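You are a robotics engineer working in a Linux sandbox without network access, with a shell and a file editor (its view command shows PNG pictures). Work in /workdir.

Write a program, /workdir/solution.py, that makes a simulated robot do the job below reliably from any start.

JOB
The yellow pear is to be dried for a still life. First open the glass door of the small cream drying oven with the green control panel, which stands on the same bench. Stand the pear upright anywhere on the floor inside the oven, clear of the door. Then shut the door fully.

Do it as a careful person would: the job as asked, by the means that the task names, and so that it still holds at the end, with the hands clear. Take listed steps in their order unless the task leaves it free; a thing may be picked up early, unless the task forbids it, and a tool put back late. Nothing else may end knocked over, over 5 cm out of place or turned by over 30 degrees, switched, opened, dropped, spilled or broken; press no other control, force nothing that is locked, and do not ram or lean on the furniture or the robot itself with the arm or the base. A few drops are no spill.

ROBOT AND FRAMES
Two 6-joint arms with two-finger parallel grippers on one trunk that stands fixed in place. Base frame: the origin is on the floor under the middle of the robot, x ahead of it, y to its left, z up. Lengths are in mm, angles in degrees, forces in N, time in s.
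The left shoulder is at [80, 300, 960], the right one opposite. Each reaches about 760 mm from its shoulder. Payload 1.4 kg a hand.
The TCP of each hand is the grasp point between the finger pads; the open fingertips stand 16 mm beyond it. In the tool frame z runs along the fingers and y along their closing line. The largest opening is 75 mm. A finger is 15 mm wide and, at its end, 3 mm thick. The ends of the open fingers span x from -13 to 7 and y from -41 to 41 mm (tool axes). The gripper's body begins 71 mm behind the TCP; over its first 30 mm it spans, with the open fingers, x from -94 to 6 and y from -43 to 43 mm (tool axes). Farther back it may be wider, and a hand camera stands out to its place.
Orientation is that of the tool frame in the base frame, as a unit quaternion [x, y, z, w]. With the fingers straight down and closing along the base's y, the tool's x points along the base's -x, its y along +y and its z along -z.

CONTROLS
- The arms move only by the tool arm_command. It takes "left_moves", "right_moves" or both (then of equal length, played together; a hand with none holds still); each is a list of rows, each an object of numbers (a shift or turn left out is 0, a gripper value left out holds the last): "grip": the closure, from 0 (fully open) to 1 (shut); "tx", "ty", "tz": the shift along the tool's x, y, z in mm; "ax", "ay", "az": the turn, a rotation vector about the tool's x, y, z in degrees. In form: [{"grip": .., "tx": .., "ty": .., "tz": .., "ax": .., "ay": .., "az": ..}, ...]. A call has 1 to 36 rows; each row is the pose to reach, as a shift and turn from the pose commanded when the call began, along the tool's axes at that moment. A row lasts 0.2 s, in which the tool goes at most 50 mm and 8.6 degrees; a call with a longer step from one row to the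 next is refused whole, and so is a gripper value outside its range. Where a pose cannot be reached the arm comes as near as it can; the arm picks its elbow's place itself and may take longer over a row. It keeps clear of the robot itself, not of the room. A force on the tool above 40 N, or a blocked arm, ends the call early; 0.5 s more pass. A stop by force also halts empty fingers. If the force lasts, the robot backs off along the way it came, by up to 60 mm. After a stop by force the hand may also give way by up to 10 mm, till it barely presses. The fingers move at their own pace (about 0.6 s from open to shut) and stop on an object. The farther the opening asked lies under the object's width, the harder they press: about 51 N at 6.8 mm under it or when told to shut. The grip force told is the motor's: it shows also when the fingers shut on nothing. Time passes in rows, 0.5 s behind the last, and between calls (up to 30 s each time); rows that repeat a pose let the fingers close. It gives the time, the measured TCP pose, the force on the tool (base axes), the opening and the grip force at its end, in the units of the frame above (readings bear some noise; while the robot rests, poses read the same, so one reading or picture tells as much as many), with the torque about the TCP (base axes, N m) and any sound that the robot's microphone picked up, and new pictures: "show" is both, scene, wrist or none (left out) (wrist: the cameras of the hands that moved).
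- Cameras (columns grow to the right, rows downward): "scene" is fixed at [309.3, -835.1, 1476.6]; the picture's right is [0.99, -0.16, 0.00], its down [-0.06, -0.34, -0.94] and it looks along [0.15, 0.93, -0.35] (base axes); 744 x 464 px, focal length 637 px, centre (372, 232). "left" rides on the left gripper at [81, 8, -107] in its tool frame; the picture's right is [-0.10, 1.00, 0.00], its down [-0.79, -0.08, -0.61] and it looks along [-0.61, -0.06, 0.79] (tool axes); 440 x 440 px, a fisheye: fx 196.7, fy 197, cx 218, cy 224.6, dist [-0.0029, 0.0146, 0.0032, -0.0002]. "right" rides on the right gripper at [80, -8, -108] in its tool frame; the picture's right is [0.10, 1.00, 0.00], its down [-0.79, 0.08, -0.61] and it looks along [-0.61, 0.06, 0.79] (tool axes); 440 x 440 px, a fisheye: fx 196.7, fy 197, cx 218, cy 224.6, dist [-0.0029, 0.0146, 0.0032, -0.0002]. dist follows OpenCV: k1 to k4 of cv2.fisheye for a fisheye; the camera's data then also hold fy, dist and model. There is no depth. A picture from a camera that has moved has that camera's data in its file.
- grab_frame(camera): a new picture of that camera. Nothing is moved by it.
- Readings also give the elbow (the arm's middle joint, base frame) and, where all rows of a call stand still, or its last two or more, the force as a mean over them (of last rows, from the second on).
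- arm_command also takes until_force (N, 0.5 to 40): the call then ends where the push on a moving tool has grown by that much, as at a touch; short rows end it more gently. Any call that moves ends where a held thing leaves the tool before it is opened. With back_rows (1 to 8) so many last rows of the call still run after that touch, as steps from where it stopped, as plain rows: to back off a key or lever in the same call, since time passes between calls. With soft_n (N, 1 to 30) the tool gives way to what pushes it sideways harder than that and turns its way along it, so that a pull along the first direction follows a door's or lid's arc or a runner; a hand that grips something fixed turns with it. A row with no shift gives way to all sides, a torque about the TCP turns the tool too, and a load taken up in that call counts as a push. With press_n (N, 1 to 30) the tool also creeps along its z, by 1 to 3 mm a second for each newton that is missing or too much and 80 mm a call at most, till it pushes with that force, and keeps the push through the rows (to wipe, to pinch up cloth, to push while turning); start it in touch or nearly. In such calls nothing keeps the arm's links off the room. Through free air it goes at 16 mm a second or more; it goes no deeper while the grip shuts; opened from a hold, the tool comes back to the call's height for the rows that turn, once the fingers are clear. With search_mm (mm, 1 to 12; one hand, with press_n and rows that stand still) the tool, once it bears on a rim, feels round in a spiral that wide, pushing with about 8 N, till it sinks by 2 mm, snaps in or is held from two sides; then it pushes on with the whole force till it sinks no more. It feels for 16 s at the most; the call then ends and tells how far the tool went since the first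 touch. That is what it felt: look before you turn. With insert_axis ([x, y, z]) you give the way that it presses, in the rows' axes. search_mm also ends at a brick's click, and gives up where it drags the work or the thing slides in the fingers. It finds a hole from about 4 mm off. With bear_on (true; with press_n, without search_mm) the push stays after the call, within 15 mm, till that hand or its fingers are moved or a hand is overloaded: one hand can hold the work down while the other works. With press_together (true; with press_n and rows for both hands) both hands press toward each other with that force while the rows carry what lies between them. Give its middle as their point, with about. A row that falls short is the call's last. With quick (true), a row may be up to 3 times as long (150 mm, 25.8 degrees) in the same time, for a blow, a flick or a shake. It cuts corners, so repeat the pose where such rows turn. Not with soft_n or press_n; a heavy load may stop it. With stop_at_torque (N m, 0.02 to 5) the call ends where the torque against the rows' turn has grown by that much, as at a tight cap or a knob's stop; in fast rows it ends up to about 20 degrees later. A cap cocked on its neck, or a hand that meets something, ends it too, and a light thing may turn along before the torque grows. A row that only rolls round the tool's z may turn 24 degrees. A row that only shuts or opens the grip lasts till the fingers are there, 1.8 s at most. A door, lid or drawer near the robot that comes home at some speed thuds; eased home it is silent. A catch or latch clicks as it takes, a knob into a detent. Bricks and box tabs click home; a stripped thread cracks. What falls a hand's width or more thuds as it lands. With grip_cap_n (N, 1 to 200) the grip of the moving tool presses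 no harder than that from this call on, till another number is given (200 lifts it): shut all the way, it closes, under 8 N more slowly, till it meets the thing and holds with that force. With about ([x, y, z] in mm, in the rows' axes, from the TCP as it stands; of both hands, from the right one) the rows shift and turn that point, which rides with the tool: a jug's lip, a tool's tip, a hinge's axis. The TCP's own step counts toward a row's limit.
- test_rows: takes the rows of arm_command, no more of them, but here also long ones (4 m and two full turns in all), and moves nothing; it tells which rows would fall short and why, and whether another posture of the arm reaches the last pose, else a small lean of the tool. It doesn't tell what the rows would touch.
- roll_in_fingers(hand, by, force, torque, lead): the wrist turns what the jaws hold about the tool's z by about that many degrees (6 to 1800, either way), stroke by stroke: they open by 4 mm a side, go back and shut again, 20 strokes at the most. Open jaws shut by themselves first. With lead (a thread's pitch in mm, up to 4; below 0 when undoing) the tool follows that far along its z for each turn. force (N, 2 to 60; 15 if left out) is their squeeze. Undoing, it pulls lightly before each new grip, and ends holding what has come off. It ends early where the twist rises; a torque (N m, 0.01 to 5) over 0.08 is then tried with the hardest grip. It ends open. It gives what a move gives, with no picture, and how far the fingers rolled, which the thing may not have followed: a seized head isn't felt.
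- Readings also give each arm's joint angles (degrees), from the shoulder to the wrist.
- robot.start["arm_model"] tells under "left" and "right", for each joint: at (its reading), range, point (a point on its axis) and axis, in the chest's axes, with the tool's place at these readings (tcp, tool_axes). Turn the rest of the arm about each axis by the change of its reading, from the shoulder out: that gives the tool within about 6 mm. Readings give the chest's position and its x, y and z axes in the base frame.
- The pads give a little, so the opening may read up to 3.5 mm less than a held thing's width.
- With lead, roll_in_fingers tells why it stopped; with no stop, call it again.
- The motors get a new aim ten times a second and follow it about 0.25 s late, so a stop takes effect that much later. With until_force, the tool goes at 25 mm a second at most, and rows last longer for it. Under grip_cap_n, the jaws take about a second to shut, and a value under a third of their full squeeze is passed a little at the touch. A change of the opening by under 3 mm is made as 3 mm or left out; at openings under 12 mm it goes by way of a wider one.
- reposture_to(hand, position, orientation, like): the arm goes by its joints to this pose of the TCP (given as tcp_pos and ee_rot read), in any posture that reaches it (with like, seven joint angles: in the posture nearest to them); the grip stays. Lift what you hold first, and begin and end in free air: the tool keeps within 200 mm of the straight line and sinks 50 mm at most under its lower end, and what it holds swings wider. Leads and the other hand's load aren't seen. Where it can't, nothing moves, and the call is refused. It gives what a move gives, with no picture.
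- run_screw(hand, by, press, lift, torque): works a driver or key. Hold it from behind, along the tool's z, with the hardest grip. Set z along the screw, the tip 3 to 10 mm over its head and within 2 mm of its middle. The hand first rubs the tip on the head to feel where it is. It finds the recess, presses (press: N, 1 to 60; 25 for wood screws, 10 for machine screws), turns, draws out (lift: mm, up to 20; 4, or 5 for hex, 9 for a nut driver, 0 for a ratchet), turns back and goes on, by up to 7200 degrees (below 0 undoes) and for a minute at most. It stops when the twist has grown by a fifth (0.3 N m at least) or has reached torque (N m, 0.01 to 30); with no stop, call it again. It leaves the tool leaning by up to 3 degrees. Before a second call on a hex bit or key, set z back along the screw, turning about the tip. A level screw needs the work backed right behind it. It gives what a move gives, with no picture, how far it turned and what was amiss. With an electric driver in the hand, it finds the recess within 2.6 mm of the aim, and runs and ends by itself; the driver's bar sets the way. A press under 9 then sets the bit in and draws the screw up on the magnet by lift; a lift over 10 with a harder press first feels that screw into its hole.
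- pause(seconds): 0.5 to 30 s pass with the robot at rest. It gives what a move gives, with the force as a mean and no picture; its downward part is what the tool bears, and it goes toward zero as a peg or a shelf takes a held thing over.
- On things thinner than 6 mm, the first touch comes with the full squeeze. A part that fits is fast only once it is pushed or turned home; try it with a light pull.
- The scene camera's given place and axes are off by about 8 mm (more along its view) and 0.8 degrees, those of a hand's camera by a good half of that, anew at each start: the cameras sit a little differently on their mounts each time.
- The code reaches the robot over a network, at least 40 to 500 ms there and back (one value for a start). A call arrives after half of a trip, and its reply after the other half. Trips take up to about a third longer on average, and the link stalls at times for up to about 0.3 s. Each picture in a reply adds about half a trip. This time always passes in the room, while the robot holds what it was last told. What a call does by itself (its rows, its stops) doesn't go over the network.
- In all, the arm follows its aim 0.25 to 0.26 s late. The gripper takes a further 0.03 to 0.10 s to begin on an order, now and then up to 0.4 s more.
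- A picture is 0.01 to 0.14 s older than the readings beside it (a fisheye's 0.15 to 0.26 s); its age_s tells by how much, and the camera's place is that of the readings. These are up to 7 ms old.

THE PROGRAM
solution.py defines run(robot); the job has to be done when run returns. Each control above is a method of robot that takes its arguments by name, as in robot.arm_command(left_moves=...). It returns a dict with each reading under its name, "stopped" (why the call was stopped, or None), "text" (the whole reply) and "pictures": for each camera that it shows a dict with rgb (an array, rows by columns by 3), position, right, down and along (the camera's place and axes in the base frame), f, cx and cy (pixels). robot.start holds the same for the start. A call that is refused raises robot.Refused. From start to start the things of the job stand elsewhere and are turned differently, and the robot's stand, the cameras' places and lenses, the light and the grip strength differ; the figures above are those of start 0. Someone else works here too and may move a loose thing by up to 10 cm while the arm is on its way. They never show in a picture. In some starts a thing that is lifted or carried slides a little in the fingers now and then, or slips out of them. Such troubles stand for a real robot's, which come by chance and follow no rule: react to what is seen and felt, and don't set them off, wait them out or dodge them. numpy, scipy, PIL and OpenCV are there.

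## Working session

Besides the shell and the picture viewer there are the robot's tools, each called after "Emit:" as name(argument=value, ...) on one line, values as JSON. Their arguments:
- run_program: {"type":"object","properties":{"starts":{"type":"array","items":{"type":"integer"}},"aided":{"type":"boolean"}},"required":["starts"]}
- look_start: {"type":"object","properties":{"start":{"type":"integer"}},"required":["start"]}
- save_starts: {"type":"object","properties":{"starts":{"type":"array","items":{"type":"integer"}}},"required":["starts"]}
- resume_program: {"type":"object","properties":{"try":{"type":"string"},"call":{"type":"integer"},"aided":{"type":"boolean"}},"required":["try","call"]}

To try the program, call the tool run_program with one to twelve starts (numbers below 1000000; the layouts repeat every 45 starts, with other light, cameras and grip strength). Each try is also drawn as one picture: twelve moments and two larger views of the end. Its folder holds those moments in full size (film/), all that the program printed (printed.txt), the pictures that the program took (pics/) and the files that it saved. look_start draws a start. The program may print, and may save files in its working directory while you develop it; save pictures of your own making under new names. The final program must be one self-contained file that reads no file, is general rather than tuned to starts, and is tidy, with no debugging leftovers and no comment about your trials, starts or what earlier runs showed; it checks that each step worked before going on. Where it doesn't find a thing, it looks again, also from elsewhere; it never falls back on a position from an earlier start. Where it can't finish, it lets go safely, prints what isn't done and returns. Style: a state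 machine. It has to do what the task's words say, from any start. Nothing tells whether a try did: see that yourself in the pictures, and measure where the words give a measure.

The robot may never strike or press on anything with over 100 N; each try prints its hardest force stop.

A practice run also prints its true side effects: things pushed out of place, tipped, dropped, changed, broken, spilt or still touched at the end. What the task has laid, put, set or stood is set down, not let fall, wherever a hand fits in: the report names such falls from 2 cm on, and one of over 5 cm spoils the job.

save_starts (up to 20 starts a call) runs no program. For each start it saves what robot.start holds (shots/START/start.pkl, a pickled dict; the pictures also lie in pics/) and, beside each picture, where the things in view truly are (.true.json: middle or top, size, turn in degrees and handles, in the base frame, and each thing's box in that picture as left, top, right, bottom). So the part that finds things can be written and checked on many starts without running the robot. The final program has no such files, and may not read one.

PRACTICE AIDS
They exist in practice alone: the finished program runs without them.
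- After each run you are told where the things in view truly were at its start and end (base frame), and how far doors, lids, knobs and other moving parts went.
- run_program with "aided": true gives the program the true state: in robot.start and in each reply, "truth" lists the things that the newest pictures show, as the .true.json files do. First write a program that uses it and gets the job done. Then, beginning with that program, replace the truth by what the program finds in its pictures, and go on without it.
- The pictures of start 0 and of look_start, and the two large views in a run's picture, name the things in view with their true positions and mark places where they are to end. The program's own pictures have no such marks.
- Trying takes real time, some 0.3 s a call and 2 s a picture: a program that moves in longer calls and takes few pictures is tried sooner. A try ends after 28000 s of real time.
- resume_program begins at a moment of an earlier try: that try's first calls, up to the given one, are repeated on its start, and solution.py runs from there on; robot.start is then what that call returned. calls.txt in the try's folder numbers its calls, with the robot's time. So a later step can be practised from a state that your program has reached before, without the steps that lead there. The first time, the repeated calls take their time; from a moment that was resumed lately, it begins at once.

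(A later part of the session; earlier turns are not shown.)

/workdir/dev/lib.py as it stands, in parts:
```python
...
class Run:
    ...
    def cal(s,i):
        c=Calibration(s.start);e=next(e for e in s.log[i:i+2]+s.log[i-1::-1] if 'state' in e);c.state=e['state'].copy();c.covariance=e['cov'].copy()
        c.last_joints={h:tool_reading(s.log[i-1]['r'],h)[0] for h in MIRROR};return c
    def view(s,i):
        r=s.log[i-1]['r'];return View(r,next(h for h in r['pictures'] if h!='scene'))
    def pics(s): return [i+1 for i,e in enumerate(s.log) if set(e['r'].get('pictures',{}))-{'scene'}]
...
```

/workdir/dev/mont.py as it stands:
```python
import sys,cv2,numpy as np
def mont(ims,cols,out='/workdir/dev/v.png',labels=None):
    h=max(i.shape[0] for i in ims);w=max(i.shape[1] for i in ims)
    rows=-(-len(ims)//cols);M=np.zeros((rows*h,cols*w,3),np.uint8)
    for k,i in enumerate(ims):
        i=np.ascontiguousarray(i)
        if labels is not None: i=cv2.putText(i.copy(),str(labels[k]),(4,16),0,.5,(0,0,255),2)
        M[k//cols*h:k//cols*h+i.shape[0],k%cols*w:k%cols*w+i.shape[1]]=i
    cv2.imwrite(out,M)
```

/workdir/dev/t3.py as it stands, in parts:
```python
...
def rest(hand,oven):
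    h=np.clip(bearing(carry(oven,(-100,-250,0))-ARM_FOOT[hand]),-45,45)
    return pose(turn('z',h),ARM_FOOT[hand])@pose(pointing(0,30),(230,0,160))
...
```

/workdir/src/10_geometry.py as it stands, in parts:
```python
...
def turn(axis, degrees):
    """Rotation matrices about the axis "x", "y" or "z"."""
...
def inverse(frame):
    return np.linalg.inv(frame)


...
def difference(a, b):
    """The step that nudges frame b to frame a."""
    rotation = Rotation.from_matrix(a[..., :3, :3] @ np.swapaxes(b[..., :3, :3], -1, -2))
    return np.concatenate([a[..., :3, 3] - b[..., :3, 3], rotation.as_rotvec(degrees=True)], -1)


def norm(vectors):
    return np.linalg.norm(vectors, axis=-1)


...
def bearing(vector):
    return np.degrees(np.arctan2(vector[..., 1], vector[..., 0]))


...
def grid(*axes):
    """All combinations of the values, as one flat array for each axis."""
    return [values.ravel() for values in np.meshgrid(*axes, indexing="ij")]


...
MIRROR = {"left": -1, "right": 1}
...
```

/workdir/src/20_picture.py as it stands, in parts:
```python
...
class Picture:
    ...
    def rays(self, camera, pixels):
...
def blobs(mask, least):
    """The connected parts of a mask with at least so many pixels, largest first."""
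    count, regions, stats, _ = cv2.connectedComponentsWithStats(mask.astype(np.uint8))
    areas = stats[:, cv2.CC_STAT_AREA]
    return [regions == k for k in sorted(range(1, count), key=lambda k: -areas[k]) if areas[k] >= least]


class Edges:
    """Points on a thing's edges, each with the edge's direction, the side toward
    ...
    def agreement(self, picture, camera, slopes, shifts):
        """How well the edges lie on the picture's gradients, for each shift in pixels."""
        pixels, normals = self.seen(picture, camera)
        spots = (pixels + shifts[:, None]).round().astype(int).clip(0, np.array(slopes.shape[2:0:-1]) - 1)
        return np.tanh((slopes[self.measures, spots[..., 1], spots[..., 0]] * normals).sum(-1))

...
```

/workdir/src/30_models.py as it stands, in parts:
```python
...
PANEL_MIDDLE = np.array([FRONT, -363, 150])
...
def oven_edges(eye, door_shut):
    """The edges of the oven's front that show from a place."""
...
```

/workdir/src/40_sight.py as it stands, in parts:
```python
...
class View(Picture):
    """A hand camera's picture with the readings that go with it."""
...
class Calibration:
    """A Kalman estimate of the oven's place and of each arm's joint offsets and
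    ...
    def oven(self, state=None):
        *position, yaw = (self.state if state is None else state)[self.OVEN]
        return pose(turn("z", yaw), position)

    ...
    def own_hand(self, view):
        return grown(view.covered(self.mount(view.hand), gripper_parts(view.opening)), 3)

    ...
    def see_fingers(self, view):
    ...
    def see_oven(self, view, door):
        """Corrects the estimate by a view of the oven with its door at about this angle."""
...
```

```bash
cd /workdir; cat src/70_arm.py src/80_job.py
```

```text
# -------------------------------------------------------------------- moving

FAST, CAREFUL, SLOW = 36.0, 18.0, 7.0  # mm in a row of 0.2 s
JOINT_LEVER = np.array([6.0, 10, 6, 5, 0, 0])  # mm that a degree of each joint counts as
FRICTION_LAG = np.array([0.2, 0.55, 0.4, 0.5, 0.3, 0.25])  # degrees that each joint stops short
PEAR_SAG = np.array([0, 0.1, 0.1, 0.37, 0.37, 0.37])  # degrees that it gives, per mm/degree of lever


class Setback(Exception):
    """A step didn't work out; the program lets go, looks again and decides anew."""


class Arm:
    """Moves one hand through poses given in the oven's frame."""

    def __init__(self, robot, hand, calibration):
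        self.robot, self.hand, self.calibration = robot, hand, calibration
        self.reply, self.loaded = robot.start, False
        self.aimed_joints, self.command = self.reading()
        self.rub, self.trim = np.zeros((2, 6))

    def reading(self):
        return tool_reading(self.reply, self.hand)

    def joints(self):
        return self.reading()[0] + self.calibration.offsets(self.hand)

    def tool(self):
        return self.calibration.tool(self.hand, self.reading())

    def aimed_tool(self):
        return self.calibration.tool(self.hand, (self.aimed_joints, forward(self.hand, self.aimed_joints)))

    def opening(self):
        return self.reply[self.hand + "_gripper_width"]

    def synchronise(self):
        """Makes the pose that the arm stands in its commanded one, which rows count from."""
        here = self.reply
        self.aimed_joints, self.command = self.reading()
        self.rub, self.trim = np.zeros((2, 6))
        self.reply = self.robot.reposture_to(hand=self.hand, position=here[self.hand + "_tcp_pos"],
                                             orientation=here[self.hand + "_ee_rot"],
                                             like=here[self.hand + "_joint angles"])

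    def send(self, commands, extra=(), **options):
        """Plays base-frame poses as rows; returns why the robot stopped on the way, if it did."""
        rows = [dict(zip(("tx", "ty", "tz", "ax", "ay", "az"), step.tolist()), **dict(extra))
                for step in difference(inverse(self.command) @ commands, np.eye(4))]
        self.reply = self.robot.arm_command(**{self.hand + "_moves": rows}, **options)
        self.command, stopped = commands[-1], self.reply["stopped"]
        if stopped:
            self.synchronise()
        return stopped

    def follow(self, tools, speed, **options):
        """Goes through the poses, easing in and out and never turning a joint fast, so that the soft
        arm doesn't swing. Each joint's command leads by what friction and the pear's weight take away."""
        joints = solve_joints(self.hand, self.calibration.oven() @ tools) - self.calibration.offsets(self.hand)
        changes = np.diff(joints, axis=0, prepend=self.aimed_joints[None])
        leads = np.zeros(joints.shape) + self.trim
        for lead, change in zip(leads, changes):
            self.rub = (self.rub + 5 * change).clip(-FRICTION_LAG, FRICTION_LAG)
            lead += self.rub
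        if self.loaded:
            heights = forward(self.hand, joints[:, None] + np.eye(7, 6))[..., 2, 3]
            leads += PEAR_SAG * (heights[:, :6] - heights[:, 6:])
        self.aimed_joints = joints[-1]
        commands = forward(self.hand, (joints + leads).clip(JOINT_LOW - 2, JOINT_HIGH + 2))
        commands = np.concatenate([self.command[None], commands])
        steps = difference(commands[1:], commands[:-1])
        progress = np.r_[0, np.cumsum(np.maximum(extent(steps), abs(changes * JOINT_LEVER).max(1)) + 1e-6)]
        legs = int(progress[-1] / speed / 32) + 1
        rows = np.arange(1, int(progress[-1] / speed / legs) + 5)
        paces = np.minimum(rows, rows[::-1]).clip(0, 4)
        for leg in range(legs):
            shares = (leg + np.cumsum(paces) / paces.sum()) / legs
            at = np.interp(shares * progress[-1], progress, np.arange(len(commands)))
            index = at.astype(int).clip(0, len(steps) - 1)
            stopped = self.send(nudged(commands[index], steps[index] * (at - index)[:, None]), **options)
            if stopped:
                return stopped
        return None

    def go(self, tools, speed):
        stopped = self.follow(tools, speed)
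        if stopped:
            raise Setback(f"the {self.hand} arm was {stopped}")

    def go_straight(self, goal, speed):
        self.go(straight(self.aimed_tool(), goal), speed)

    def settle(self, sideways):
        """Makes up for what the soft joints have fallen short, till the tool is within so many
        mm of its aim along the fingers' closing line and within 4 mm otherwise."""
        goal, joints = self.aimed_tool(), self.aimed_joints
        for _ in range(3):
            miss = (inverse(goal) @ self.tool())[:3, 3]
            if abs(miss[1]) < sideways and norm(miss) < 4:
                return
            self.aimed_joints = self.reading()[0]
            self.trim = (self.trim + 0.8 * (joints - self.aimed_joints)).clip(-2, 2)
            self.go(goal[None], SLOW)

    def set_fingers(self, opening, force=200):
        self.send(np.repeat(self.command[None], 4, 0), {"grip": 1 - opening / FULL_OPENING}, grip_cap_n=force)

    def look(self):
        self.send(np.repeat(self.command[None], 2, 0), show="wrist")
        return View(self.reply, self.hand)


# ------------------------------------------------------------------- the job

OTHER = {"left": "right", "right": "left"}
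PEAR_GRIP = 36
MOST_STATES, MOST_SETBACKS = 90, 10


class Impossible(Exception):
    """The job can't be finished."""


class Job:
    """The state machine: each state is a method that returns the next state."""

    def __init__(self, robot):
        self.robot, self.calibration = robot, Calibration(robot.start)
        self.arms = {hand: Arm(robot, hand, self.calibration) for hand in MIRROR}
        self.door, self.pear, self.held = 0.0, None, None
        self.busy = self.stroke = self.transfer = self.site = None
        self.pressed_home = True

    def run(self):
        state, setbacks = self.find_oven, 0
        try:
            for _ in range(MOST_STATES):
                note('STATE', state.__name__, self.arms['left'].reply['clock'])
                try:
                    state = state()
                except (Setback, self.robot.Refused) as setback:
                    print(f"Setback in {state.__name__}: {setback}")
                    state, setbacks = self.let_go, setbacks + 1
                if state is None:
                    return print("Done: the pear stands in the oven and the door is shut.")
                if setbacks > MOST_SETBACKS:
                    break
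            raise Impossible("too many tries have failed")
        except Impossible as reason:
            self.give_up(reason)

    # ---- looking and getting about

    def space(self, hand, **changes):
        other = self.arms[OTHER[hand]]
        spheres = np.concatenate(arm_spheres(other.hand, other.joints(), FULL_OPENING))
        return Space(hand, self.calibration.oven(), spheres, self.arms[hand].opening(),
                     self.door, self.pear, self.held)._replace(**changes)

    def spaces(self, **changes):
        return [self.space(hand, **changes) for hand in MIRROR]

    def lookout(self, hand, heading, slope=30):
        """The arm drawn in and raised, its camera facing this way."""
        tool = pose(turn("z", heading), ARM_FOOT[hand]) @ pose(pointing(0, slope), (230, 0, 160))
        return inverse(self.calibration.oven()) @ tool

    def travel(self, arm, goal, speed=FAST, headroom=200):
        way = self.space(arm.hand).route(arm.aimed_tool(), goal, headroom)
        if way is None:
            raise Setback(f"no free way for the {arm.hand} arm")
        arm.trim[:] = 0
        arm.go(way, speed)

    def withdraw(self, arm):
        target = carry(self.calibration.oven(), (-100, -250, 0))
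        goal = self.lookout(arm.hand, np.clip(bearing(target - ARM_FOOT[arm.hand]), -45, 45))
        if extent(difference(goal, arm.tool())) > 30:
            self.travel(arm, goal)
            arm.synchronise()

    def observe(self, arm):
        view = arm.look()
        note('observe', arm.hand, 'miss', difference(arm.tool(), arm.aimed_tool())[:3], 'corr', _correction(self, view))
        self.calibration.see_oven(view, self.door)
        return view

    def sight_pear(self, views):
        """The resting pear's pose from the nearest of the views that show it, or None."""
        sightings = [(norm(pear[:3, 3] - self.calibration.camera(view)[:3, 3]), pear) for view in views
                     for pear in [see_resting_pear(self.calibration, view)] if pear is not None]
        note('sight', [(int(d), str(p[:3, 3]), int(lean(p))) for d, p in sightings])
        return min(sightings, key=lambda sighting: sighting[0], default=(0, None))[1]

    def pear_is_in(self):
        return (self.pear is not None and lean(self.pear) < 15 and in_oven(self.pear[:3, 3])
                and self.pear[0, 3] > FRONT + PEAR_RADIUS + 2)

    # ---- states

    def find_oven(self):
        for arm in self.arms.values():
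            self.calibration.see_fingers(View(self.robot.start, arm.hand))
            raised = pose(pointing(0, 72), ARM_FOOT[arm.hand] + (235, 0, 45))
            arm.go(straight(arm.aimed_tool(), raised, self.lookout(arm.hand, 0)), FAST)
            arm.synchronise()
        for heading in (0, 40, -40):
            for arm in self.arms.values():
                if heading:
                    arm.go_straight(self.lookout(arm.hand, heading), FAST)
            if self.calibration.find_oven([arm.look() for arm in self.arms.values()]):
                return self.survey
        raise Impossible("the oven wasn't found")

    def survey(self):
        """With both hands clear, sees how the door and the pear stand."""
        for arm in sorted(self.arms.values(), key=lambda arm: arm is not self.busy):
            self.withdraw(arm)
        self.busy = None
        views = [self.observe(arm) for arm in self.arms.values()]
        seen = see_door(self.calibration, views, self.door, DOOR_STOP)
        note('door seen', seen, 'expected', self.door)
        if seen is not None and abs(seen - self.door) > 3:
            self.door, self.pressed_home = seen, False
        pear = self.sight_pear(views)
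        if pear is None and not (self.pear_is_in() and self.door < 60):
            return self.search_pear
        if pear is not None and (self.pear is None or extent(difference(pear, self.pear) * [1, 1, 1, 1, 1, 0]) > 25):
            self.pear = pear
        return self.decide

    def search_pear(self):
        for arm in self.arms.values():
            self.busy = arm
            for heading, slope in ((0, 55), (-45, 55), (45, 55), (-20, 15), (20, 15)):
                self.travel(arm, self.lookout(arm.hand, heading, slope))
                pear = self.sight_pear([self.observe(arm)])
                if pear is not None:
                    self.pear = pear
                    self.withdraw(arm)
                    return self.decide
            self.withdraw(arm)
        self.pear = None
        raise Impossible("the pear wasn't found")

    def decide(self):
        if self.pear_is_in():
            return None if self.pressed_home else self.plan_door(-1)
        widest = widest_opening(self.spaces(pear=None), self.door)
        trials = [(angle, [oven_site().placings(space) for space in self.spaces(door=angle)])
                  for angle in (self.door, widest - 12, widest - 8, widest - 4, widest) if angle >= self.door]
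        merits = [max(merits.max() for _, merits in placings) for _, placings in trials]
        if max(merits) < 0:
            raise Impossible("neither arm reaches into the oven")
        wanted, placings = next(trial for trial, merit in zip(trials, merits)
                                if merit >= max(max(merits) - (3 if trial[0] == self.door else 0.1), 0))
        spaces = self.spaces(door=wanted)
        self.transfer, self.site = best_transfer(spaces, self.pear, placings), oven_site()
        note('wanted', wanted, np.round(merits), 'direct', self.transfer and round(self.transfer.merit))
        if self.transfer is not None and norm(self.pear[:2, 3]) > SWING_RADIUS:
            return self.take_pear if wanted == self.door else self.plan_door(wanted)
        if self.transfer is not None and wanted == self.door:
            return self.take_pear
        spots = bench_spots()
        onward = [best_transfer(spaces, pose(position=spot), placings) for spot in spots]
        usable = [transfer is not None for transfer in onward]
        if any(usable):
            penalties = np.array([64 - transfer.merit for transfer in onward if transfer is not None])
            self.site = Site(spots[usable], penalties + 0.1 * (BENCH_EDGE + 90 - spots[usable, 0]).clip(0))
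            self.transfer = best_transfer(self.spaces(), self.pear, [self.site.placings(s) for s in self.spaces()])
            if self.transfer is not None:
                return self.take_pear
        raise Impossible("no hand can take the pear where it is")

    def plan_door(self, goal):
        self.stroke = best_stroke(self.spaces(), self.door, max(goal, 0))
        if self.stroke is None:
            raise Impossible("no hand can move the door from where it is")
        note('stroke', self.stroke.hand, self.stroke.angles[[0, -1]], round(self.stroke.cost, 2))
        return self.take_handle

    def take_handle(self):
        arm = self.busy = self.arms[self.stroke.hand]
        arm.set_fingers(HANDLE_OPENING)
        self.travel(arm, backed(self.stroke.tools[0], HANDLE_STAND_OFF))
        view = self.observe(arm)
        if self.door > 3:
            seen = see_door(self.calibration, [view], self.door, 8)
            note('door near', seen, 'expected', self.door)
            if seen is None:
                raise Setback("the door isn't where it was")
            self.stroke = self.stroke._replace(tools=door_pose(np.linspace(seen - self.door, 0, len(self.stroke.tools)))
                                               @ self.stroke.tools)
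            self.door = seen
        arm.go_straight(self.stroke.tools[0], CAREFUL)
        arm.settle(3)
        arm.set_fingers(0)
        if not 5 < arm.opening() < 14:
            raise Setback("the fingers have missed the handle")
        pear = self.sight_pear([self.observe(self.arms[OTHER[arm.hand]])])
        if pear is not None and norm(pear[:2, 3] - self.pear[:2, 3]) > 25:
            self.pear = pear
            raise Setback("the pear has been moved")
        return self.swing_door

    def swing_door(self):
        arm, (_, angles, tools, _) = self.busy, self.stroke
        ajar, self.pressed_home = angles < 10, False
        turning_point = np.flatnonzero(ajar != ajar[0])[:1]
        try:
            for part in np.split(np.arange(len(angles)), turning_point):
                arm.go(straight(arm.aimed_tool(), *tools[part]), SLOW if ajar[part[0]] else CAREFUL)
            if angles[-1] == 0:
                note('home', arm.tool()[:3, 3], arm.reply[arm.hand + '_ft_force'])
                arm.follow(straight(tools[-1], shifted(tools[-1], 14 * X_AXIS)), 2.5, until_force=22)
        finally:
            handle = carry(arm.tool(), -HANDLE_DEPTH * Z_AXIS)
            self.door = max((bearing(HANDLE) - bearing(handle) + 90) % 360 - 90, 0)
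            note('door by hand', round(self.door, 1), handle, arm.reply[arm.hand + '_ft_force'], arm.opening(), arm.reply['stopped'])
        if arm.opening() < 5:
            raise Setback("the handle has slipped from the fingers")
        if angles[-1] == 0 and self.door < 2:
            self.door, self.pressed_home = 0.0, True
        return self.let_go

    def take_pear(self):
        arm = self.busy = self.arms[self.transfer.hand]
        pick = self.transfer.pick
        arm.set_fingers(FULL_OPENING)
        distances = [distance for distance in (130, STAND_OFF)
                     if self.space(arm.hand, touching="pear").leeway(backed(pick, distance)[None]) > LEAST_LEEWAY]
        for distance in distances or [STAND_OFF]:
            self.travel(arm, backed(pick, distance))
            pear = self.sight_pear([self.observe(arm)])
            if pear is None:
                raise Setback("the pear isn't where it was")
            shift, self.pear = pear[:3, 3] - self.pear[:3, 3], pear
            if norm(shift) > 25:
                raise Setback("the pear has been moved")
            pick = shifted(pick, shift)
        arm.go_straight(backed(pick, 36), CAREFUL)
        arm.settle(1.2)
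        arm.go_straight(pick, SLOW)
        arm.settle(2)
        arm.set_fingers(0, PEAR_GRIP)
        note('gripped', arm.opening(), (inverse(arm.tool()) @ self.pear)[:3, 3])
        if not 54 < arm.opening() < 69:
            raise Setback("the fingers have missed the pear's belly")
        standing = self.pear if lean(self.pear) > 15 else pose(position=self.pear[:3, 3])
        self.held, self.pear = inverse(arm.tool()) @ standing, None
        self.held[1, 3] = 0
        arm.loaded = True
        return self.carry_pear

    def check_grip(self, arm):
        pear = see_held_pear(self.calibration, self.observe(arm), arm.tool() @ self.held)
        note('held', arm.opening(), pear is not None and difference(inverse(arm.tool()) @ pear, self.held))
        if arm.opening() < 50 or pear is None:
            raise Setback("the pear has slipped")
        self.held = inverse(arm.tool()) @ pear

    def placing(self, arm):
        """Where the hand stands the pear up, as it now sits in the fingers."""
        grasp = inverse(self.held)
        grasp = pose(turn("z", -bearing(np.cross(grasp[:3, 1], Z_AXIS)))) @ grasp
        tilts = np.array([0, -3, 3, -6, 6, -10, 10])
        tools, merits = self.site.placings(self.space(arm.hand, held=None), pose(turn("y", tilts)) @ grasp)
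        if merits.max() < 0:
            raise Setback("the pear sits askew in the fingers")
        best = np.where(merits < 0, -np.inf, merits - 0.7 * abs(tilts)).argmax()
        note('placing', tools[best, :3, 3], tilts[best], merits)
        return tools[best]

    def carry_pear(self):
        arm = self.busy
        into_oven = in_oven(self.site.spots[0])
        arm.go_straight(shifted(arm.aimed_tool(), 42 * Z_AXIS), SLOW)
        self.check_grip(arm)
        place = self.placing(arm)
        if into_oven:
            before = shifted(place, 20 * Z_AXIS - (place[0, 3] + 50) * place[:3, 2] * [1, 1, 0] / place[0, 2])
            self.travel(arm, before, CAREFUL, headroom=0)
            self.check_grip(arm)
            place = self.placing(arm)
        self.travel(arm, shifted(place, (18 if into_oven else 30) * Z_AXIS), CAREFUL, headroom=0)
        self.transfer = self.transfer._replace(place=place)
        return self.set_pear_down

    def set_pear_down(self):
        arm = self.busy
        self.check_grip(arm)
        place = self.placing(arm)
        arm.go_straight(shifted(place, 12 * Z_AXIS), SLOW)
        arm.settle(4)
        arm.go_straight(place, SLOW)
        note('down', difference(arm.tool(), place))
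        arm.loaded = False
        arm.go_straight(place, 4)
        note('unloaded', difference(arm.tool(), place))
        for _ in range(4):
            height = arm.tool()[2, 3]
            arm.go_straight(shifted(arm.aimed_tool(), -6 * Z_AXIS), 4)
            note('lower', difference(arm.tool(), place))
            if height - arm.tool()[2, 3] < 3:
                break
        self.pear, self.held = arm.tool() @ self.held, None
        self.let_go()
        self.pear = self.sight_pear([self.observe(arm)])
        return self.survey

    def let_go(self):
        """Frees the hand that has been at work and draws it back a little."""
        arm = self.busy
        if arm is None:
            return self.survey
        if self.held is not None and arm.opening() > 50:
            self.lower_pear(arm)
        self.held, arm.loaded = None, False
        if arm.opening() < HANDLE_OPENING - 5 or HANDLE_OPENING + 5 < arm.opening() < FULL_OPENING - 4:
            arm.follow(arm.tool()[None], SLOW)
            arm.set_fingers(HANDLE_OPENING if norm(arm.tool()[:3, 3] - carry(door_pose(self.door), HANDLE)) < 50
                            else FULL_OPENING)
        here = arm.aimed_tool()
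        if self.space(arm.hand).leeway(backed(here, STAND_OFF)[None]) > 0:
            arm.go_straight(backed(here, STAND_OFF), SLOW * 1.5)
        return self.survey

    def lower_pear(self, arm):
        """Lowers the held pear onto what is under it."""
        pear = arm.tool() @ self.held
        drop = carry(pear, PEAR_RINGS)[..., 2].min() - FLOOR * in_oven(pear[:3, 3])
        arm.follow(straight(arm.tool(), shifted(arm.tool(), -drop * Z_AXIS)), SLOW, until_force=15)
        self.pear = arm.tool() @ self.held

    def give_up(self, reason):
        try:
            self.let_go()
            if self.busy is not None:
                self.withdraw(self.busy)
        except (Setback, self.robot.Refused) as setback:
            print(f"The hand couldn't be drawn back: {setback}")
        undone = ["the pear doesn't stand in the oven"] * (not self.pear_is_in())
        undone += ["the door isn't shut"] * (not self.pressed_home)
        print(f"Not done, as {reason}: {' and '.join(undone) or 'the end state is unchecked'}.")


def run(robot):
    Job(robot).run()
```

```bash
cd /workdir; cat dev/lib.py dev/wrap.py dev/ov.py dev/n.sh dev/build.py dev/pics.py; ls; ls tries 2>/dev/null | tail -20
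```

```text
import glob,pickle,sys,time
for f in sorted(glob.glob('/workdir/src/[1-8]*.py')): exec(compile(open(f).read(),f,'exec'))
np.set_printoptions(precision=1,suppress=True,linewidth=170)
sys.path.insert(0,'/workdir/dev')
from mont import mont
def show(pic,camera,pts,z=1,col=(0,255,0),im=None,flip=True):
    if im is None: im=cv2.resize(pic.rgb[...,::-1].clip(0,255).astype(np.uint8),None,fx=z,fy=z,interpolation=cv2.INTER_CUBIC)
    elif flip: im=im[::-1,::-1].copy()
    for u in pic.project(camera,np.asarray(pts,float)): cv2.circle(im,tuple(((u+.5)*z-.5).round().astype(int).clip(-9999,9999).tolist()),1 if z>1 else 0,col,-1)
    return im[::-1,::-1].copy() if flip else im
def note(*a): print(*a)
class Run:
    def __init__(s,name):
        s.dir=sorted(glob.glob(f'/workdir/runs/*{name}'))[-1];d=pickle.load(open(s.dir+'/log.pkl','rb'));s.start,s.log=d['start'],d['log']
    def cal(s,i):
        c=Calibration(s.start);e=next(e for e in s.log[i:i+2]+s.log[i-1::-1] if 'state' in e);c.state=e['state'].copy();c.covariance=e['cov'].copy()
        c.last_joints={h:tool_reading(s.log[i-1]['r'],h)[0] for h in MIRROR};return c
    def view(s,i):
        r=s.log[i-1]['r'];return View(r,next(h for h in r['pictures'] if h!='scene'))
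    def pics(s): return [i+1 for i,e in enumerate(s.log) if set(e['r'].get('pictures',{}))-{'scene'}]
    def truth(s,i,name):
        t=s.log[i-1]['r'].get('truth') or []
        if isinstance(t,dict): t=t['things']
        return next((x for x in t if x['name']==name),None)
def crop(im,c,h):
    x,y=np.clip(np.round(c).astype(int),h,im.shape[0]-h);return im[y-h:y+h,x-h:x+h]


# ---- dev logging wrapper
import pickle as _pk, time as _tm, traceback as _tb, sys as _sys
np.set_printoptions(precision=1, suppress=True, linewidth=200)
LOG = []
NOTES = []
TRUE = []
def note(*a):
    NOTES.append(f'[{len(LOG)}] ' + ' '.join(str(x) for x in a) + (' TRUE ' + ' '.join(map(str, TRUE)) if TRUE and a[0] in ('sight', 'held') else ''))
class _Proxy:
    def __init__(s, robot):
        s._r = robot; s.start = robot.start; s.Refused = robot.Refused
    def __getattr__(s, name):
        f = getattr(s._r, name)
        def call(**kw):
            r = f(**kw)
            fr = _sys._getframe(1); names = []; job = JOBS[-1] if JOBS else None
            while fr is not None and fr.f_code.co_name not in ('run', '_run'):
                names.append(fr.f_code.co_name)
                fr = fr.f_back
            e = dict(name=name, kw=kw, r=dict(r), stack=names[::-1])
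            if job is not None:
                e.update(state=job.calibration.state.copy(), cov=job.calibration.covariance.copy(), door=job.door, pear=job.pear,
                         aimed={h: a.aimed_joints.copy() for h, a in job.arms.items()}, lead={h: a.rub + a.trim for h, a in job.arms.items()})
            LOG.append(e)
            for l in r['text'].split('\n'):
                if l.strip() and not l.startswith(('left_', 'right_', 'clock', 'chest', 'stops so')) and not any(w in l for w in ('allow a turn', 'picture', 'truth')): note('!!', names[::-1][:2], l[:150])
            t = r.get('truth') or []
            t = {x['name']: x for x in (t['things'] if isinstance(t, dict) else t)}
            if r.get('pictures') and 'pear' in t:
                d = next(x for x in (s.start['truth']['things'] if isinstance(s.start['truth'], dict) else s.start['truth']) if x['name'] == 'drying cabinet door')
                ax = np.array(d['pivot']); yaw = bearing(np.array(d['handles'][0]) - ax) - bearing(HANDLE)
                TRUE[:] = [(np.array(t['pear']['centre']) - ax) @ turn('z', yaw) - [0, 0, 18.5], t['pear']['tilt'], t.get('drying cabinet door', {}).get('now')]
            return r
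        return call
JOBS = []
_init = Job.__init__
def _init2(self, robot):
    _init(self, robot); JOBS.append(self)
Job.__init__ = _init2
_run = run
def run(robot):
    t = _tm.process_time()
    try:
        _run(_Proxy(robot))
    except Exception:
        print(_tb.format_exc()[-900:])
    finally:
        note('cpu', round(_tm.process_time() - t))
        _pk.dump(dict(start=dict(robot.start), log=LOG), open('log.pkl', 'wb'))
        open('notes.txt', 'w').write('\n'.join(NOTES) + '\n')
def _correction(job, view):
    import copy
    c = copy.deepcopy(job.calibration); a = c.camera(view); ok = c.see_oven(view, job.door)
    return difference(c.camera(view), a) if ok else None
import sys;sys.path.insert(0,'/workdir/dev')
from lib import *
R=Run(sys.argv[1]);ims=[]
t0=R.start['truth'];t0=t0['things'] if isinstance(t0,dict) else t0
piv=np.array(next(t for t in t0 if t['name']=='drying cabinet door')['pivot'])
for i in map(int,sys.argv[3:]):
    v=R.view(i);c=R.cal(i+1);cam=c.camera(v);dd=R.truth(i,'drying cabinet door');door=dd['now'] if dd else 95
    im=show(v,cam,oven_edges(cam[:3,3],door<1).points,2)
    im=show(v,c.mount(v.hand),finger_edges(v.hand).points,2,(255,255,0),im)
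    p=R.truth(i,'pear')
    if p:
        P=pose(position=np.array(p['centre'])-piv-[0,0,18.5]);sh=v.covered(cam,carry(P,PEAR_SLICES))
        ct=max(cv2.findContours(sh.view(np.uint8),cv2.RETR_EXTERNAL,cv2.CHAIN_APPROX_NONE)[0],key=len)[::4,0]
        im=show(v,cam,cam[:3,3]+100*v.rays(cam,ct),2,(0,0,255),im)
    ims.append(im)
mont(ims,int(sys.argv[2]),labels=sys.argv[3:])
#!/bin/bash
# brief notes of a run
f=$(ls -d /workdir/runs/*$1 | tail -1)/notes.txt
grep -vE "${2:-observe|STATE (decide|survey|let_go)}" $f | sed 's/  */ /g; s/\[ /[/g' | cut -c1-${3:-170}
import sys,glob,re
mode=sys.argv[1] if len(sys.argv)>1 else 'dev'
src=''.join(open(f).read() for f in sorted(glob.glob('/workdir/src/*.py')))
if mode=='final':
    src=re.sub(r'(?m)^ *note\(.*\n','',src)
else:
    for extra in sys.argv[2:]: src+='\n\n'+open(extra).read()
    src+=open('/workdir/dev/wrap.py').read()
compile(src,'solution.py','exec')
open('/workdir/solution.py','w').write(src)
print(len(src.splitlines()),'lines')
import sys,pickle,numpy as np
sys.path.insert(0,'/workdir/dev')
from mont import mont
import glob
d=sorted(glob.glob(f'/workdir/runs/*{sys.argv[1]}'))[-1]
L=pickle.load(open(d+'/log.pkl','rb'))['log']
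idx=[int(a)-1 for a in sys.argv[3:]]
if not idx: print([(i+1,*e['r'].get('pictures',{})) for i,e in enumerate(L) if e['r'].get('pictures')]);sys.exit()
ims=[(lambda k,p:p['rgb'][:,:,::-1] if k=='scene' else p['rgb'][::-1,::-1,::-1])(*next(iter(L[i]['r']['pictures'].items()))) for i in idx]
mont(ims,int(sys.argv[2]),labels=[i+1 for i in idx])
dev
pics
runs
shots
solution.py
src
start0
```

```bash
cd /workdir; ls runs | tail; dev/n.sh 015_start1 "STATE (decide|survey|let_go)" | head -24; python dev/pics.py 015_start1 4; python - <<'E'
import sys;sys.path.insert(0,'/workdir/dev')
from lib import *
R=Run('015_start1')
t0=R.start['truth'];t0=t0['things'] if isinstance(t0,dict) else t0
for t in t0:
    if t['name'] in('pear','drying cabinet door'): print({k:t[k] for k in t if k in('centre','pivot')})
for i in R.pics()[:8]: print(i,R.view(i).hand,R.cal(i+1).state[:16])
E
```

```text
009_start0
009_start19
010_start0
011_start0
012_start0
013_start0
014_start0
015_start0
015_start1
015_start16
[0] STATE find_oven 0.0
[11] observe left miss [-0.2 0.3 0.1] corr [-120.1 -23.4 -15.3 -0.9 5.5 3.9]
[12] observe right miss [-0.1 0.3 -0.2] corr None
[12] door seen 1.0 expected 0.0
[12] sight [(837, '[-161.3 -363.8 38.4]', 0), (434, '[-130.4 -342. 32.2]', 2)] TRUE [-169.1 -318.4 29.5] 0 0.0
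[12] wanted 96.0 [-1. 28. 28. 28. 28.] direct None
[12] STATE take_pear 21.0
[15] observe right miss [-0.8 0.8 -2.2] corr None
[15] sight [(272, '[-107.6 -324.1 40.9]', 0)] TRUE [-169.1 -318.4 29.5] 0 0.0
[21] observe left miss [0.1 0.1 -0.1] corr [-4.3 3.7 -5.2 0.4 -0.5 0.2]
[22] observe right miss [0.4 0.1 0.3] corr None
[22] door seen 1.0 expected 0.0
[22] sight [(819, '[-165.4 -346. 38.4]', 1), (435, '[-134.8 -340.1 29.9]', 1)] TRUE [-169.1 -318.4 29.5] 0 0.0
[22] wanted 96.0 [-1. 28. 28. 28. 28.] direct None
[22] STATE take_pear 46.8
[25] observe right miss [0.5 -0.3 0.3] corr None
[25] sight [(292, '[-89.7 -327.8 39.4]', 0)] TRUE [-169.1 -318.4 29.5] 0 0.0
[29] observe left miss [0.1 0.1 0.1] corr [-3.6 1.6 -3.4 0.1 -0.4 0.2]
[30] observe right miss [-0. 0.1 -0.2] corr None
[30] door seen 0.0 expected 0.0
[30] sight [(812, '[-168.8 -336.8 37.5]', 0), (434, '[-139.9 -340.5 30.8]', 2)] TRUE [-169.1 -318.4 29.5] 0 0.0
[30] wanted 96.0 [-1. 28. 28. 28. 28.] direct None
[30] STATE take_pear 69.1
[33] observe right miss [-1.8 -0. -3.2] corr None
[(5, 'left'), (6, 'right'), (11, 'left'), (12, 'right'), (15, 'right'), (21, 'left'), (22, 'right'), (25, 'right'), (29, 'left'), (30, 'right'), (33, 'right'), (37, 'left'), (38, 'right'), (41, 'right'), (45, 'left'), (46, 'right'), (49, 'right'), (53, 'left'), (54, 'right'), (57, 'right'), (61, 'left'), (62, 'right'), (65, 'right'), (69, 'left'), (70, 'right'), (73, 'right'), (77, 'left'), (78, 'right'), (81, 'right'), (85, 'left'), (86, 'right'), (89, 'right'), (93, 'left'), (94, 'right'), (97, 'right')]
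{'centre': [690.0, -286.0, 1050.0], 'pivot': [684.0, -122.0, 880.0]}
{'centre': [516.0, -441.0, 928.0]}
5 left [ 584.  -104.3  816.1    4.7    0.     0.     0.     0.     0.     0.    -2.2    0.2    8.2    0.2    0.3   -0.1]
6 right [ 584.  -104.3  816.1    4.7    0.     0.     0.     0.     0.     0.    -2.2    0.2    8.2    0.2    0.3   -0.1]
11 left [ 630.9 -155.4  828.1   -4.3    0.5   -0.4    0.1    3.4   -6.3    1.5   -2.1    0.1    8.1    0.2    0.3   -0.1]
12 right [ 630.9 -155.4  828.1   -4.3    0.5   -0.4    0.1    3.4   -6.3    1.5   -2.1    0.1    8.1    0.2    0.3   -0.1]
15 right [ 630.9 -155.4  828.1   -4.3    0.5   -0.4    0.1    3.4   -6.3    1.5   -2.1    0.1    8.1    0.2    0.3   -0.1]
21 left [ 636.1 -156.9  833.3   -4.2    0.5   -0.6    0.1    3.5   -5.7    1.1   -2.     0.     8.1    0.2    0.3   -0.1]
22 right [ 636.1 -156.9  833.3   -4.2    0.5   -0.6    0.1    3.5   -5.7    1.1   -2.     0.     8.1    0.2    0.3   -0.1]
25 right [ 636.1 -156.9  833.3   -4.2    0.5   -0.6    0.1    3.5   -5.7    1.1   -2.     0.     8.1    0.2    0.3   -0.1]
```

```bash
cd /workdir; python dev/ov.py 015_start1 2 5 6 11 12 && echo ok
```

```text
Traceback (most recent call last):
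  File "/workdir/dev/ov.py", line 13, in <module>
    ct=max(cv2.findContours(sh.view(np.uint8),cv2.RETR_EXTERNAL,cv2.CHAIN_APPROX_NONE)[0],key=len)[::4,0]
       ~~~^^^^^^^^^^^^^^^^^^^^^^^^^^^^^^^^^^^^^^^^^^^^^^^^^^^^^^^^^^^^^^^^^^^^^^^^^^^^^^^^^^^^^^^^
ValueError: max() iterable argument is empty
```

```bash
cd /workdir; sed -i 's/    if p:$/    if p and v.covered(cam,carry(pose(position=np.array(p["centre"])-piv-[0,0,18.5]),PEAR_SLICES)).any():/' dev/ov.py; python dev/ov.py 015_start1 2 5 6 11 12 && echo ok
```

```text
ok
```

View /workdir/dev/v.png

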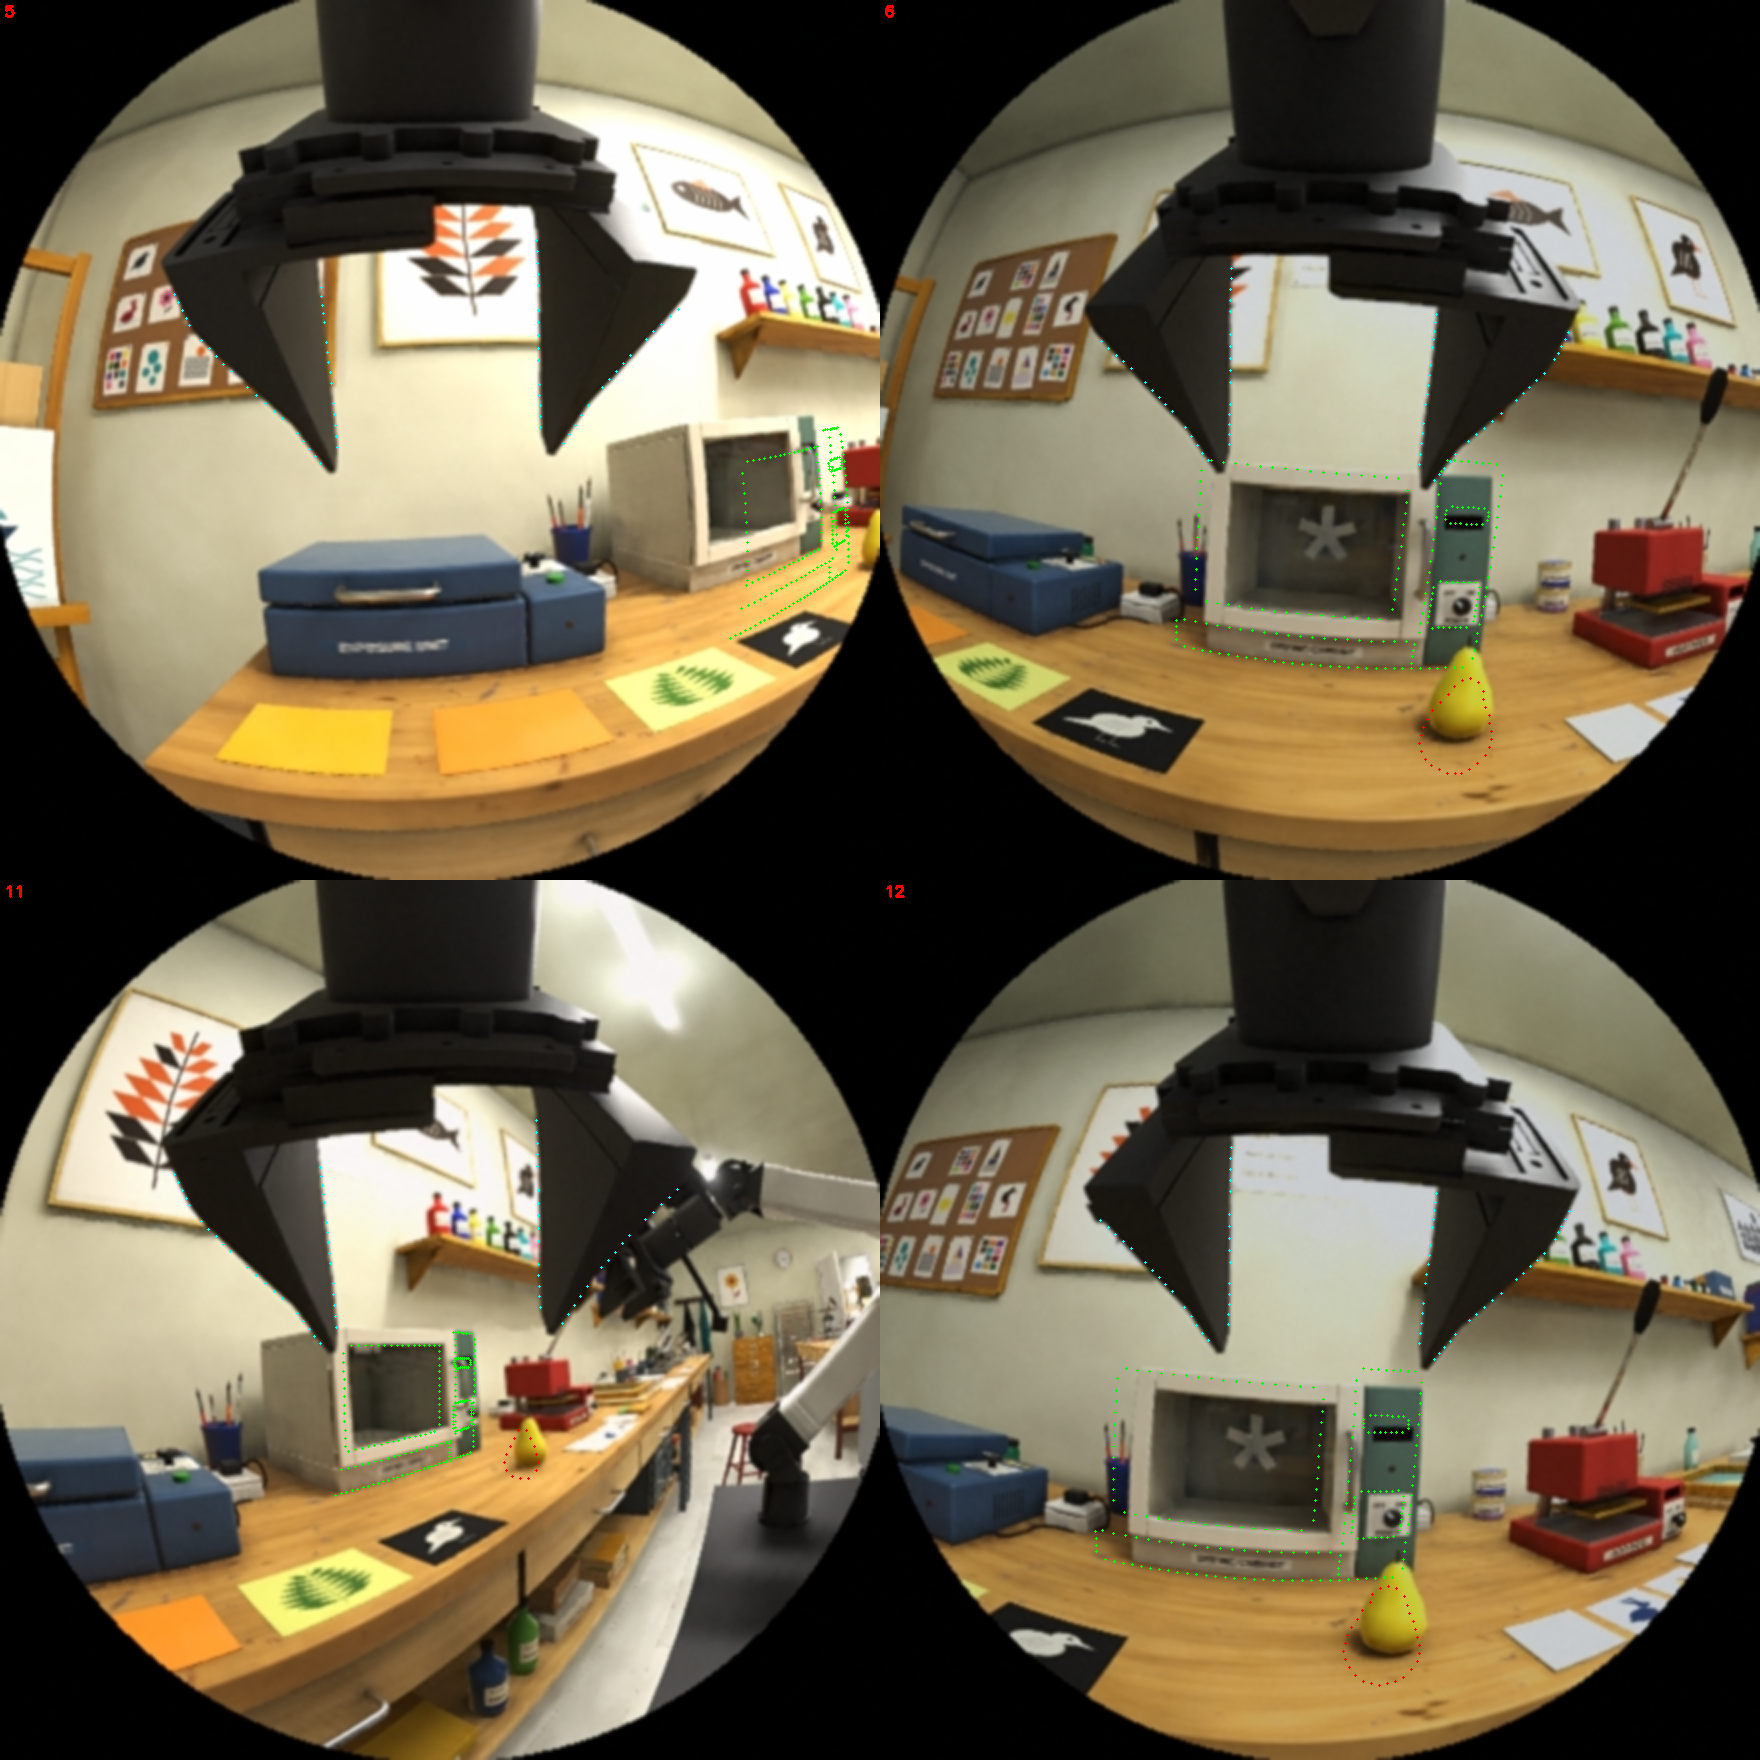

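```bash
cd /workdir; cat > dev/fo.py <<'E'
import sys;sys.path.insert(0,'/workdir/dev')
from lib import *
import copy
R=Run(sys.argv[1])
c=Calibration(R.start)
for h in MIRROR: c.see_fingers(View(R.start,h))
views=[R.view(i) for i in R.pics()[:2]]
self=c
shifts, trials = np.array(grid(*[np.arange(-12, 13, 2)] * 2)).T, []
for view in views:
    camera = self.oven() @ self.camera(view)
    hidden = view.outside | self.own_hand(view)
    slopes = view.slopes(2, hidden)
    for blob in blobs(cv2.morphologyEx((view.panel_coloured & ~hidden).view(np.uint8), cv2.MORPH_CLOSE, np.ones((7, 7))), 150)[:3]:
        middle = np.argwhere(blob).mean(0)[::-1];print(view.hand,middle,blob.sum())
        for distance, slant in zip(*grid(np.geomspace(300, 1100, 16), np.arange(-60, 61, 10))):
            def place(pixel):
                ray = view.rays(camera, pixel)
                yaw = bearing(ray) + slant
                return np.r_[camera[:3, 3] + distance * ray - turn("z", yaw) @ PANEL_MIDDLE, yaw]
            eye = inverse(self.oven(place(middle))) @ camera
            merit = oven_edges(eye[:3, 3], True).agreement(view, eye, slopes, shifts).mean(1)
            trials.append((merit.max(), place(middle + shifts[merit.argmax()]), view,distance,slant,shifts[merit.argmax()]))
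of=Edges.fit
def fit(s,*a):
    r=of(s,*a);print('   ',r[2],round(r[3],2),end='');return r
Edges.fit=fit
for merit, place, view,*rest in sorted(trials, key=lambda trial: -trial[0])[:10]:
    k=copy.deepcopy(c);k.state[:4]=place;print(round(merit,2),view.hand,place,int(rest[0]),rest[1],rest[2],end='');ok=k.see_oven(view,0);print(' ',ok,k.state[:4])
E
python dev/fo.py 015_start1; python dev/fo.py 015_start16 | head -8
```

```text
right [148.2 174.1] 1163
right [ 43.1 268.2] 162
0.38 right [ 535.9 -108.1  884.7   12.2] 504 30 [  0 -10]    67 0.35    114 0.59    70 0.38    67 0.35  True [ 584.  -104.3  816.1    4.7]
0.37 right [597.8 -97.6 879.8   2.2] 504 20 [  0 -12]    114 0.58    113 0.58    112 0.58    114 0.58  True [ 591.6 -113.8  817.6    3.9]
0.34 right [ 578.3 -122.1  872.7   12.2] 550 30 [  0 -12]    109 0.56    103 0.53    197 0.99    197 0.99  True [676.9 -97.5 853.    1.2]
0.33 right [563.4 -93.  891.4   1.1] 462 20 [ -4 -10]    91 0.49    76 0.4    89 0.48    91 0.49  False [563.4 -93.  891.4   1.1]
0.31 right [ 479.1 -132.6  894.9   21.8] 504 40 [-2 -6]    68 0.37    61 0.32    60 0.32    68 0.37  False [ 479.1 -132.6  894.9   21.8]
0.3 right [1141.7 -256.8  836.   -46.1] 777 -30 [  6 -12]    66 0.34    66 0.34    60 0.31    66 0.34  False [1141.7 -256.8  836.   -46.1]
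0.29 right [1093.2 -226.8  836.5  -36.7] 777 -20 [  4 -12]    72 0.37    71 0.36    71 0.36    72 0.37  False [1093.2 -226.8  836.5  -36.7]
0.28 right [1032.1 -208.5  846.6  -36.7] 713 -20 [  4 -12]    70 0.36    70 0.36    70 0.36    71 0.37  False [1032.1 -208.5  846.6  -36.7]
0.27 right [ 978.  -175.2  836.5  -16.7] 777 0 [  4 -12]    62 0.3    67 0.33    70 0.34    65 0.32  False [ 978.  -175.2  836.5  -16.7]
0.27 right [497.3 -95.2 899.9  12.3] 462 30 [ 0 -6]    54 0.3    64 0.35    54 0.3    52 0.28  False [497.3 -95.2 899.9  12.3]
left [ 91.8 183.2] 166
right [260.1 193. ] 691
0.74 left [681.2 236.5 844.4   2.1] 713 40 [ 2 -6]    175 0.88    175 0.88    175 0.88    175 0.88  True [704.1 233.5 870.4   0.4]
0.7 left [743.8 230.2 843.7  -8.5] 713 30 [ 0 -6]    175 0.86    175 0.86    175 0.86    175 0.86  True [698.9 235.7 870.4  -0.1]
0.64 right [726.7 229.3 892.6  -3.2] 599 -20 [  6 -12]    154 0.88    154 0.88    154 0.88    154 0.88  True [696.7 218.4 879.4  -0.8]
0.62 right [684.6 209.7 898.4  -3.8] 550 -20 [  4 -12]    154 0.88    154 0.88    154 0.88    154 0.88  True [696.  217.2 879.1  -0.7]
0.61 left [730.3 191.7 833.1   1.5] 777 40 [ 0 -6]    175 0.88    175 0.88    175 0.88    175 0.88  True [703.  229.7 870.4   0.2]
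0.58 right [715.2 240.1 886.9   6.8] 654 -10 [  6 -12]    154 0.88    155 0.88    154 0.88    154 0.88  True [689.4 216.1 877.3  -0.1]
```

```bash
cd /workdir; cat > dev/shares.py <<'E'
import sys;sys.path.insert(0,'/workdir/dev')
from lib import *
of=Edges.fit;last=[]
def fit(s,*a):
    r=of(s,*a);last.append(r);return r
Edges.fit=fit
for name in sys.argv[1:]:
    R=Run(name);out=[]
    for i in R.pics()[2:]:
        e=R.log[i-1];c=R.cal(i);c.state=e['state'].copy();c.covariance=e['cov'].copy();v=R.view(i);last.clear();a=c.camera(v);ok=c.see_oven(v,e['door']);b=max(last,key=lambda f:f[2])
        out.append(f"{i}{v.hand[0]}:{b[2]}/{b[3]:.2f}{'' if ok else '!'}({norm(difference(c.camera(v),a)[:3]):.0f})")
    print(name,' '.join(out))
E
python dev/shares.py 015_start0 015_start16
```

```text
015_start0 11l:176/0.91(18) 12r:149/0.90(1) 15r:128/0.96(16) 17r:120/0.97(2) 22r:78/0.95(2) 24r:34/1.00!(0) 32r:61/0.92(1) 35l:185/0.90(1) 36r:163/0.91(2) 39l:62/0.40!(0) 42r:159/0.88(1) 51l:143/0.97(1) 52r:125/0.98(1) 55l:116/0.93(13) 57l:103/0.92(3) 62l:92/0.95(0) 64l:109/0.84(2) 66l:109/0.83(5) 77l:111/0.85(4) 80l:143/0.96(5) 81r:128/0.98(1) 84l:19/0.76!(0) 87r:128/0.98(1) 98l:179/0.90(1) 99r:166/0.92(0)
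015_start16 11l:176/0.90(5) 12r:158/0.91(15) 15r:95/0.90(7) 18l:178/0.90(0) 19r:171/0.93(1) 22l:55/0.38!(0) 25r:154/0.85(0) 34l:142/0.97(0) 35r:122/0.94(1) 38l:114/0.93(10) 40l:102/0.96(2) 45l:91/1.00(1) 47l:109/0.84(3) 49l:99/0.78(3) 57l:112/0.86(1) 60l:142/0.97(4) 61r:129/0.96(1) 64l:4/1.00!(0) 67r:129/0.96(1) 78l:174/0.90(1) 79r:171/0.93(0)
```

```bash
cd /workdir; python dev/ov.py 015_start0 2 39 84 && echo ok
```

```text
ok
```

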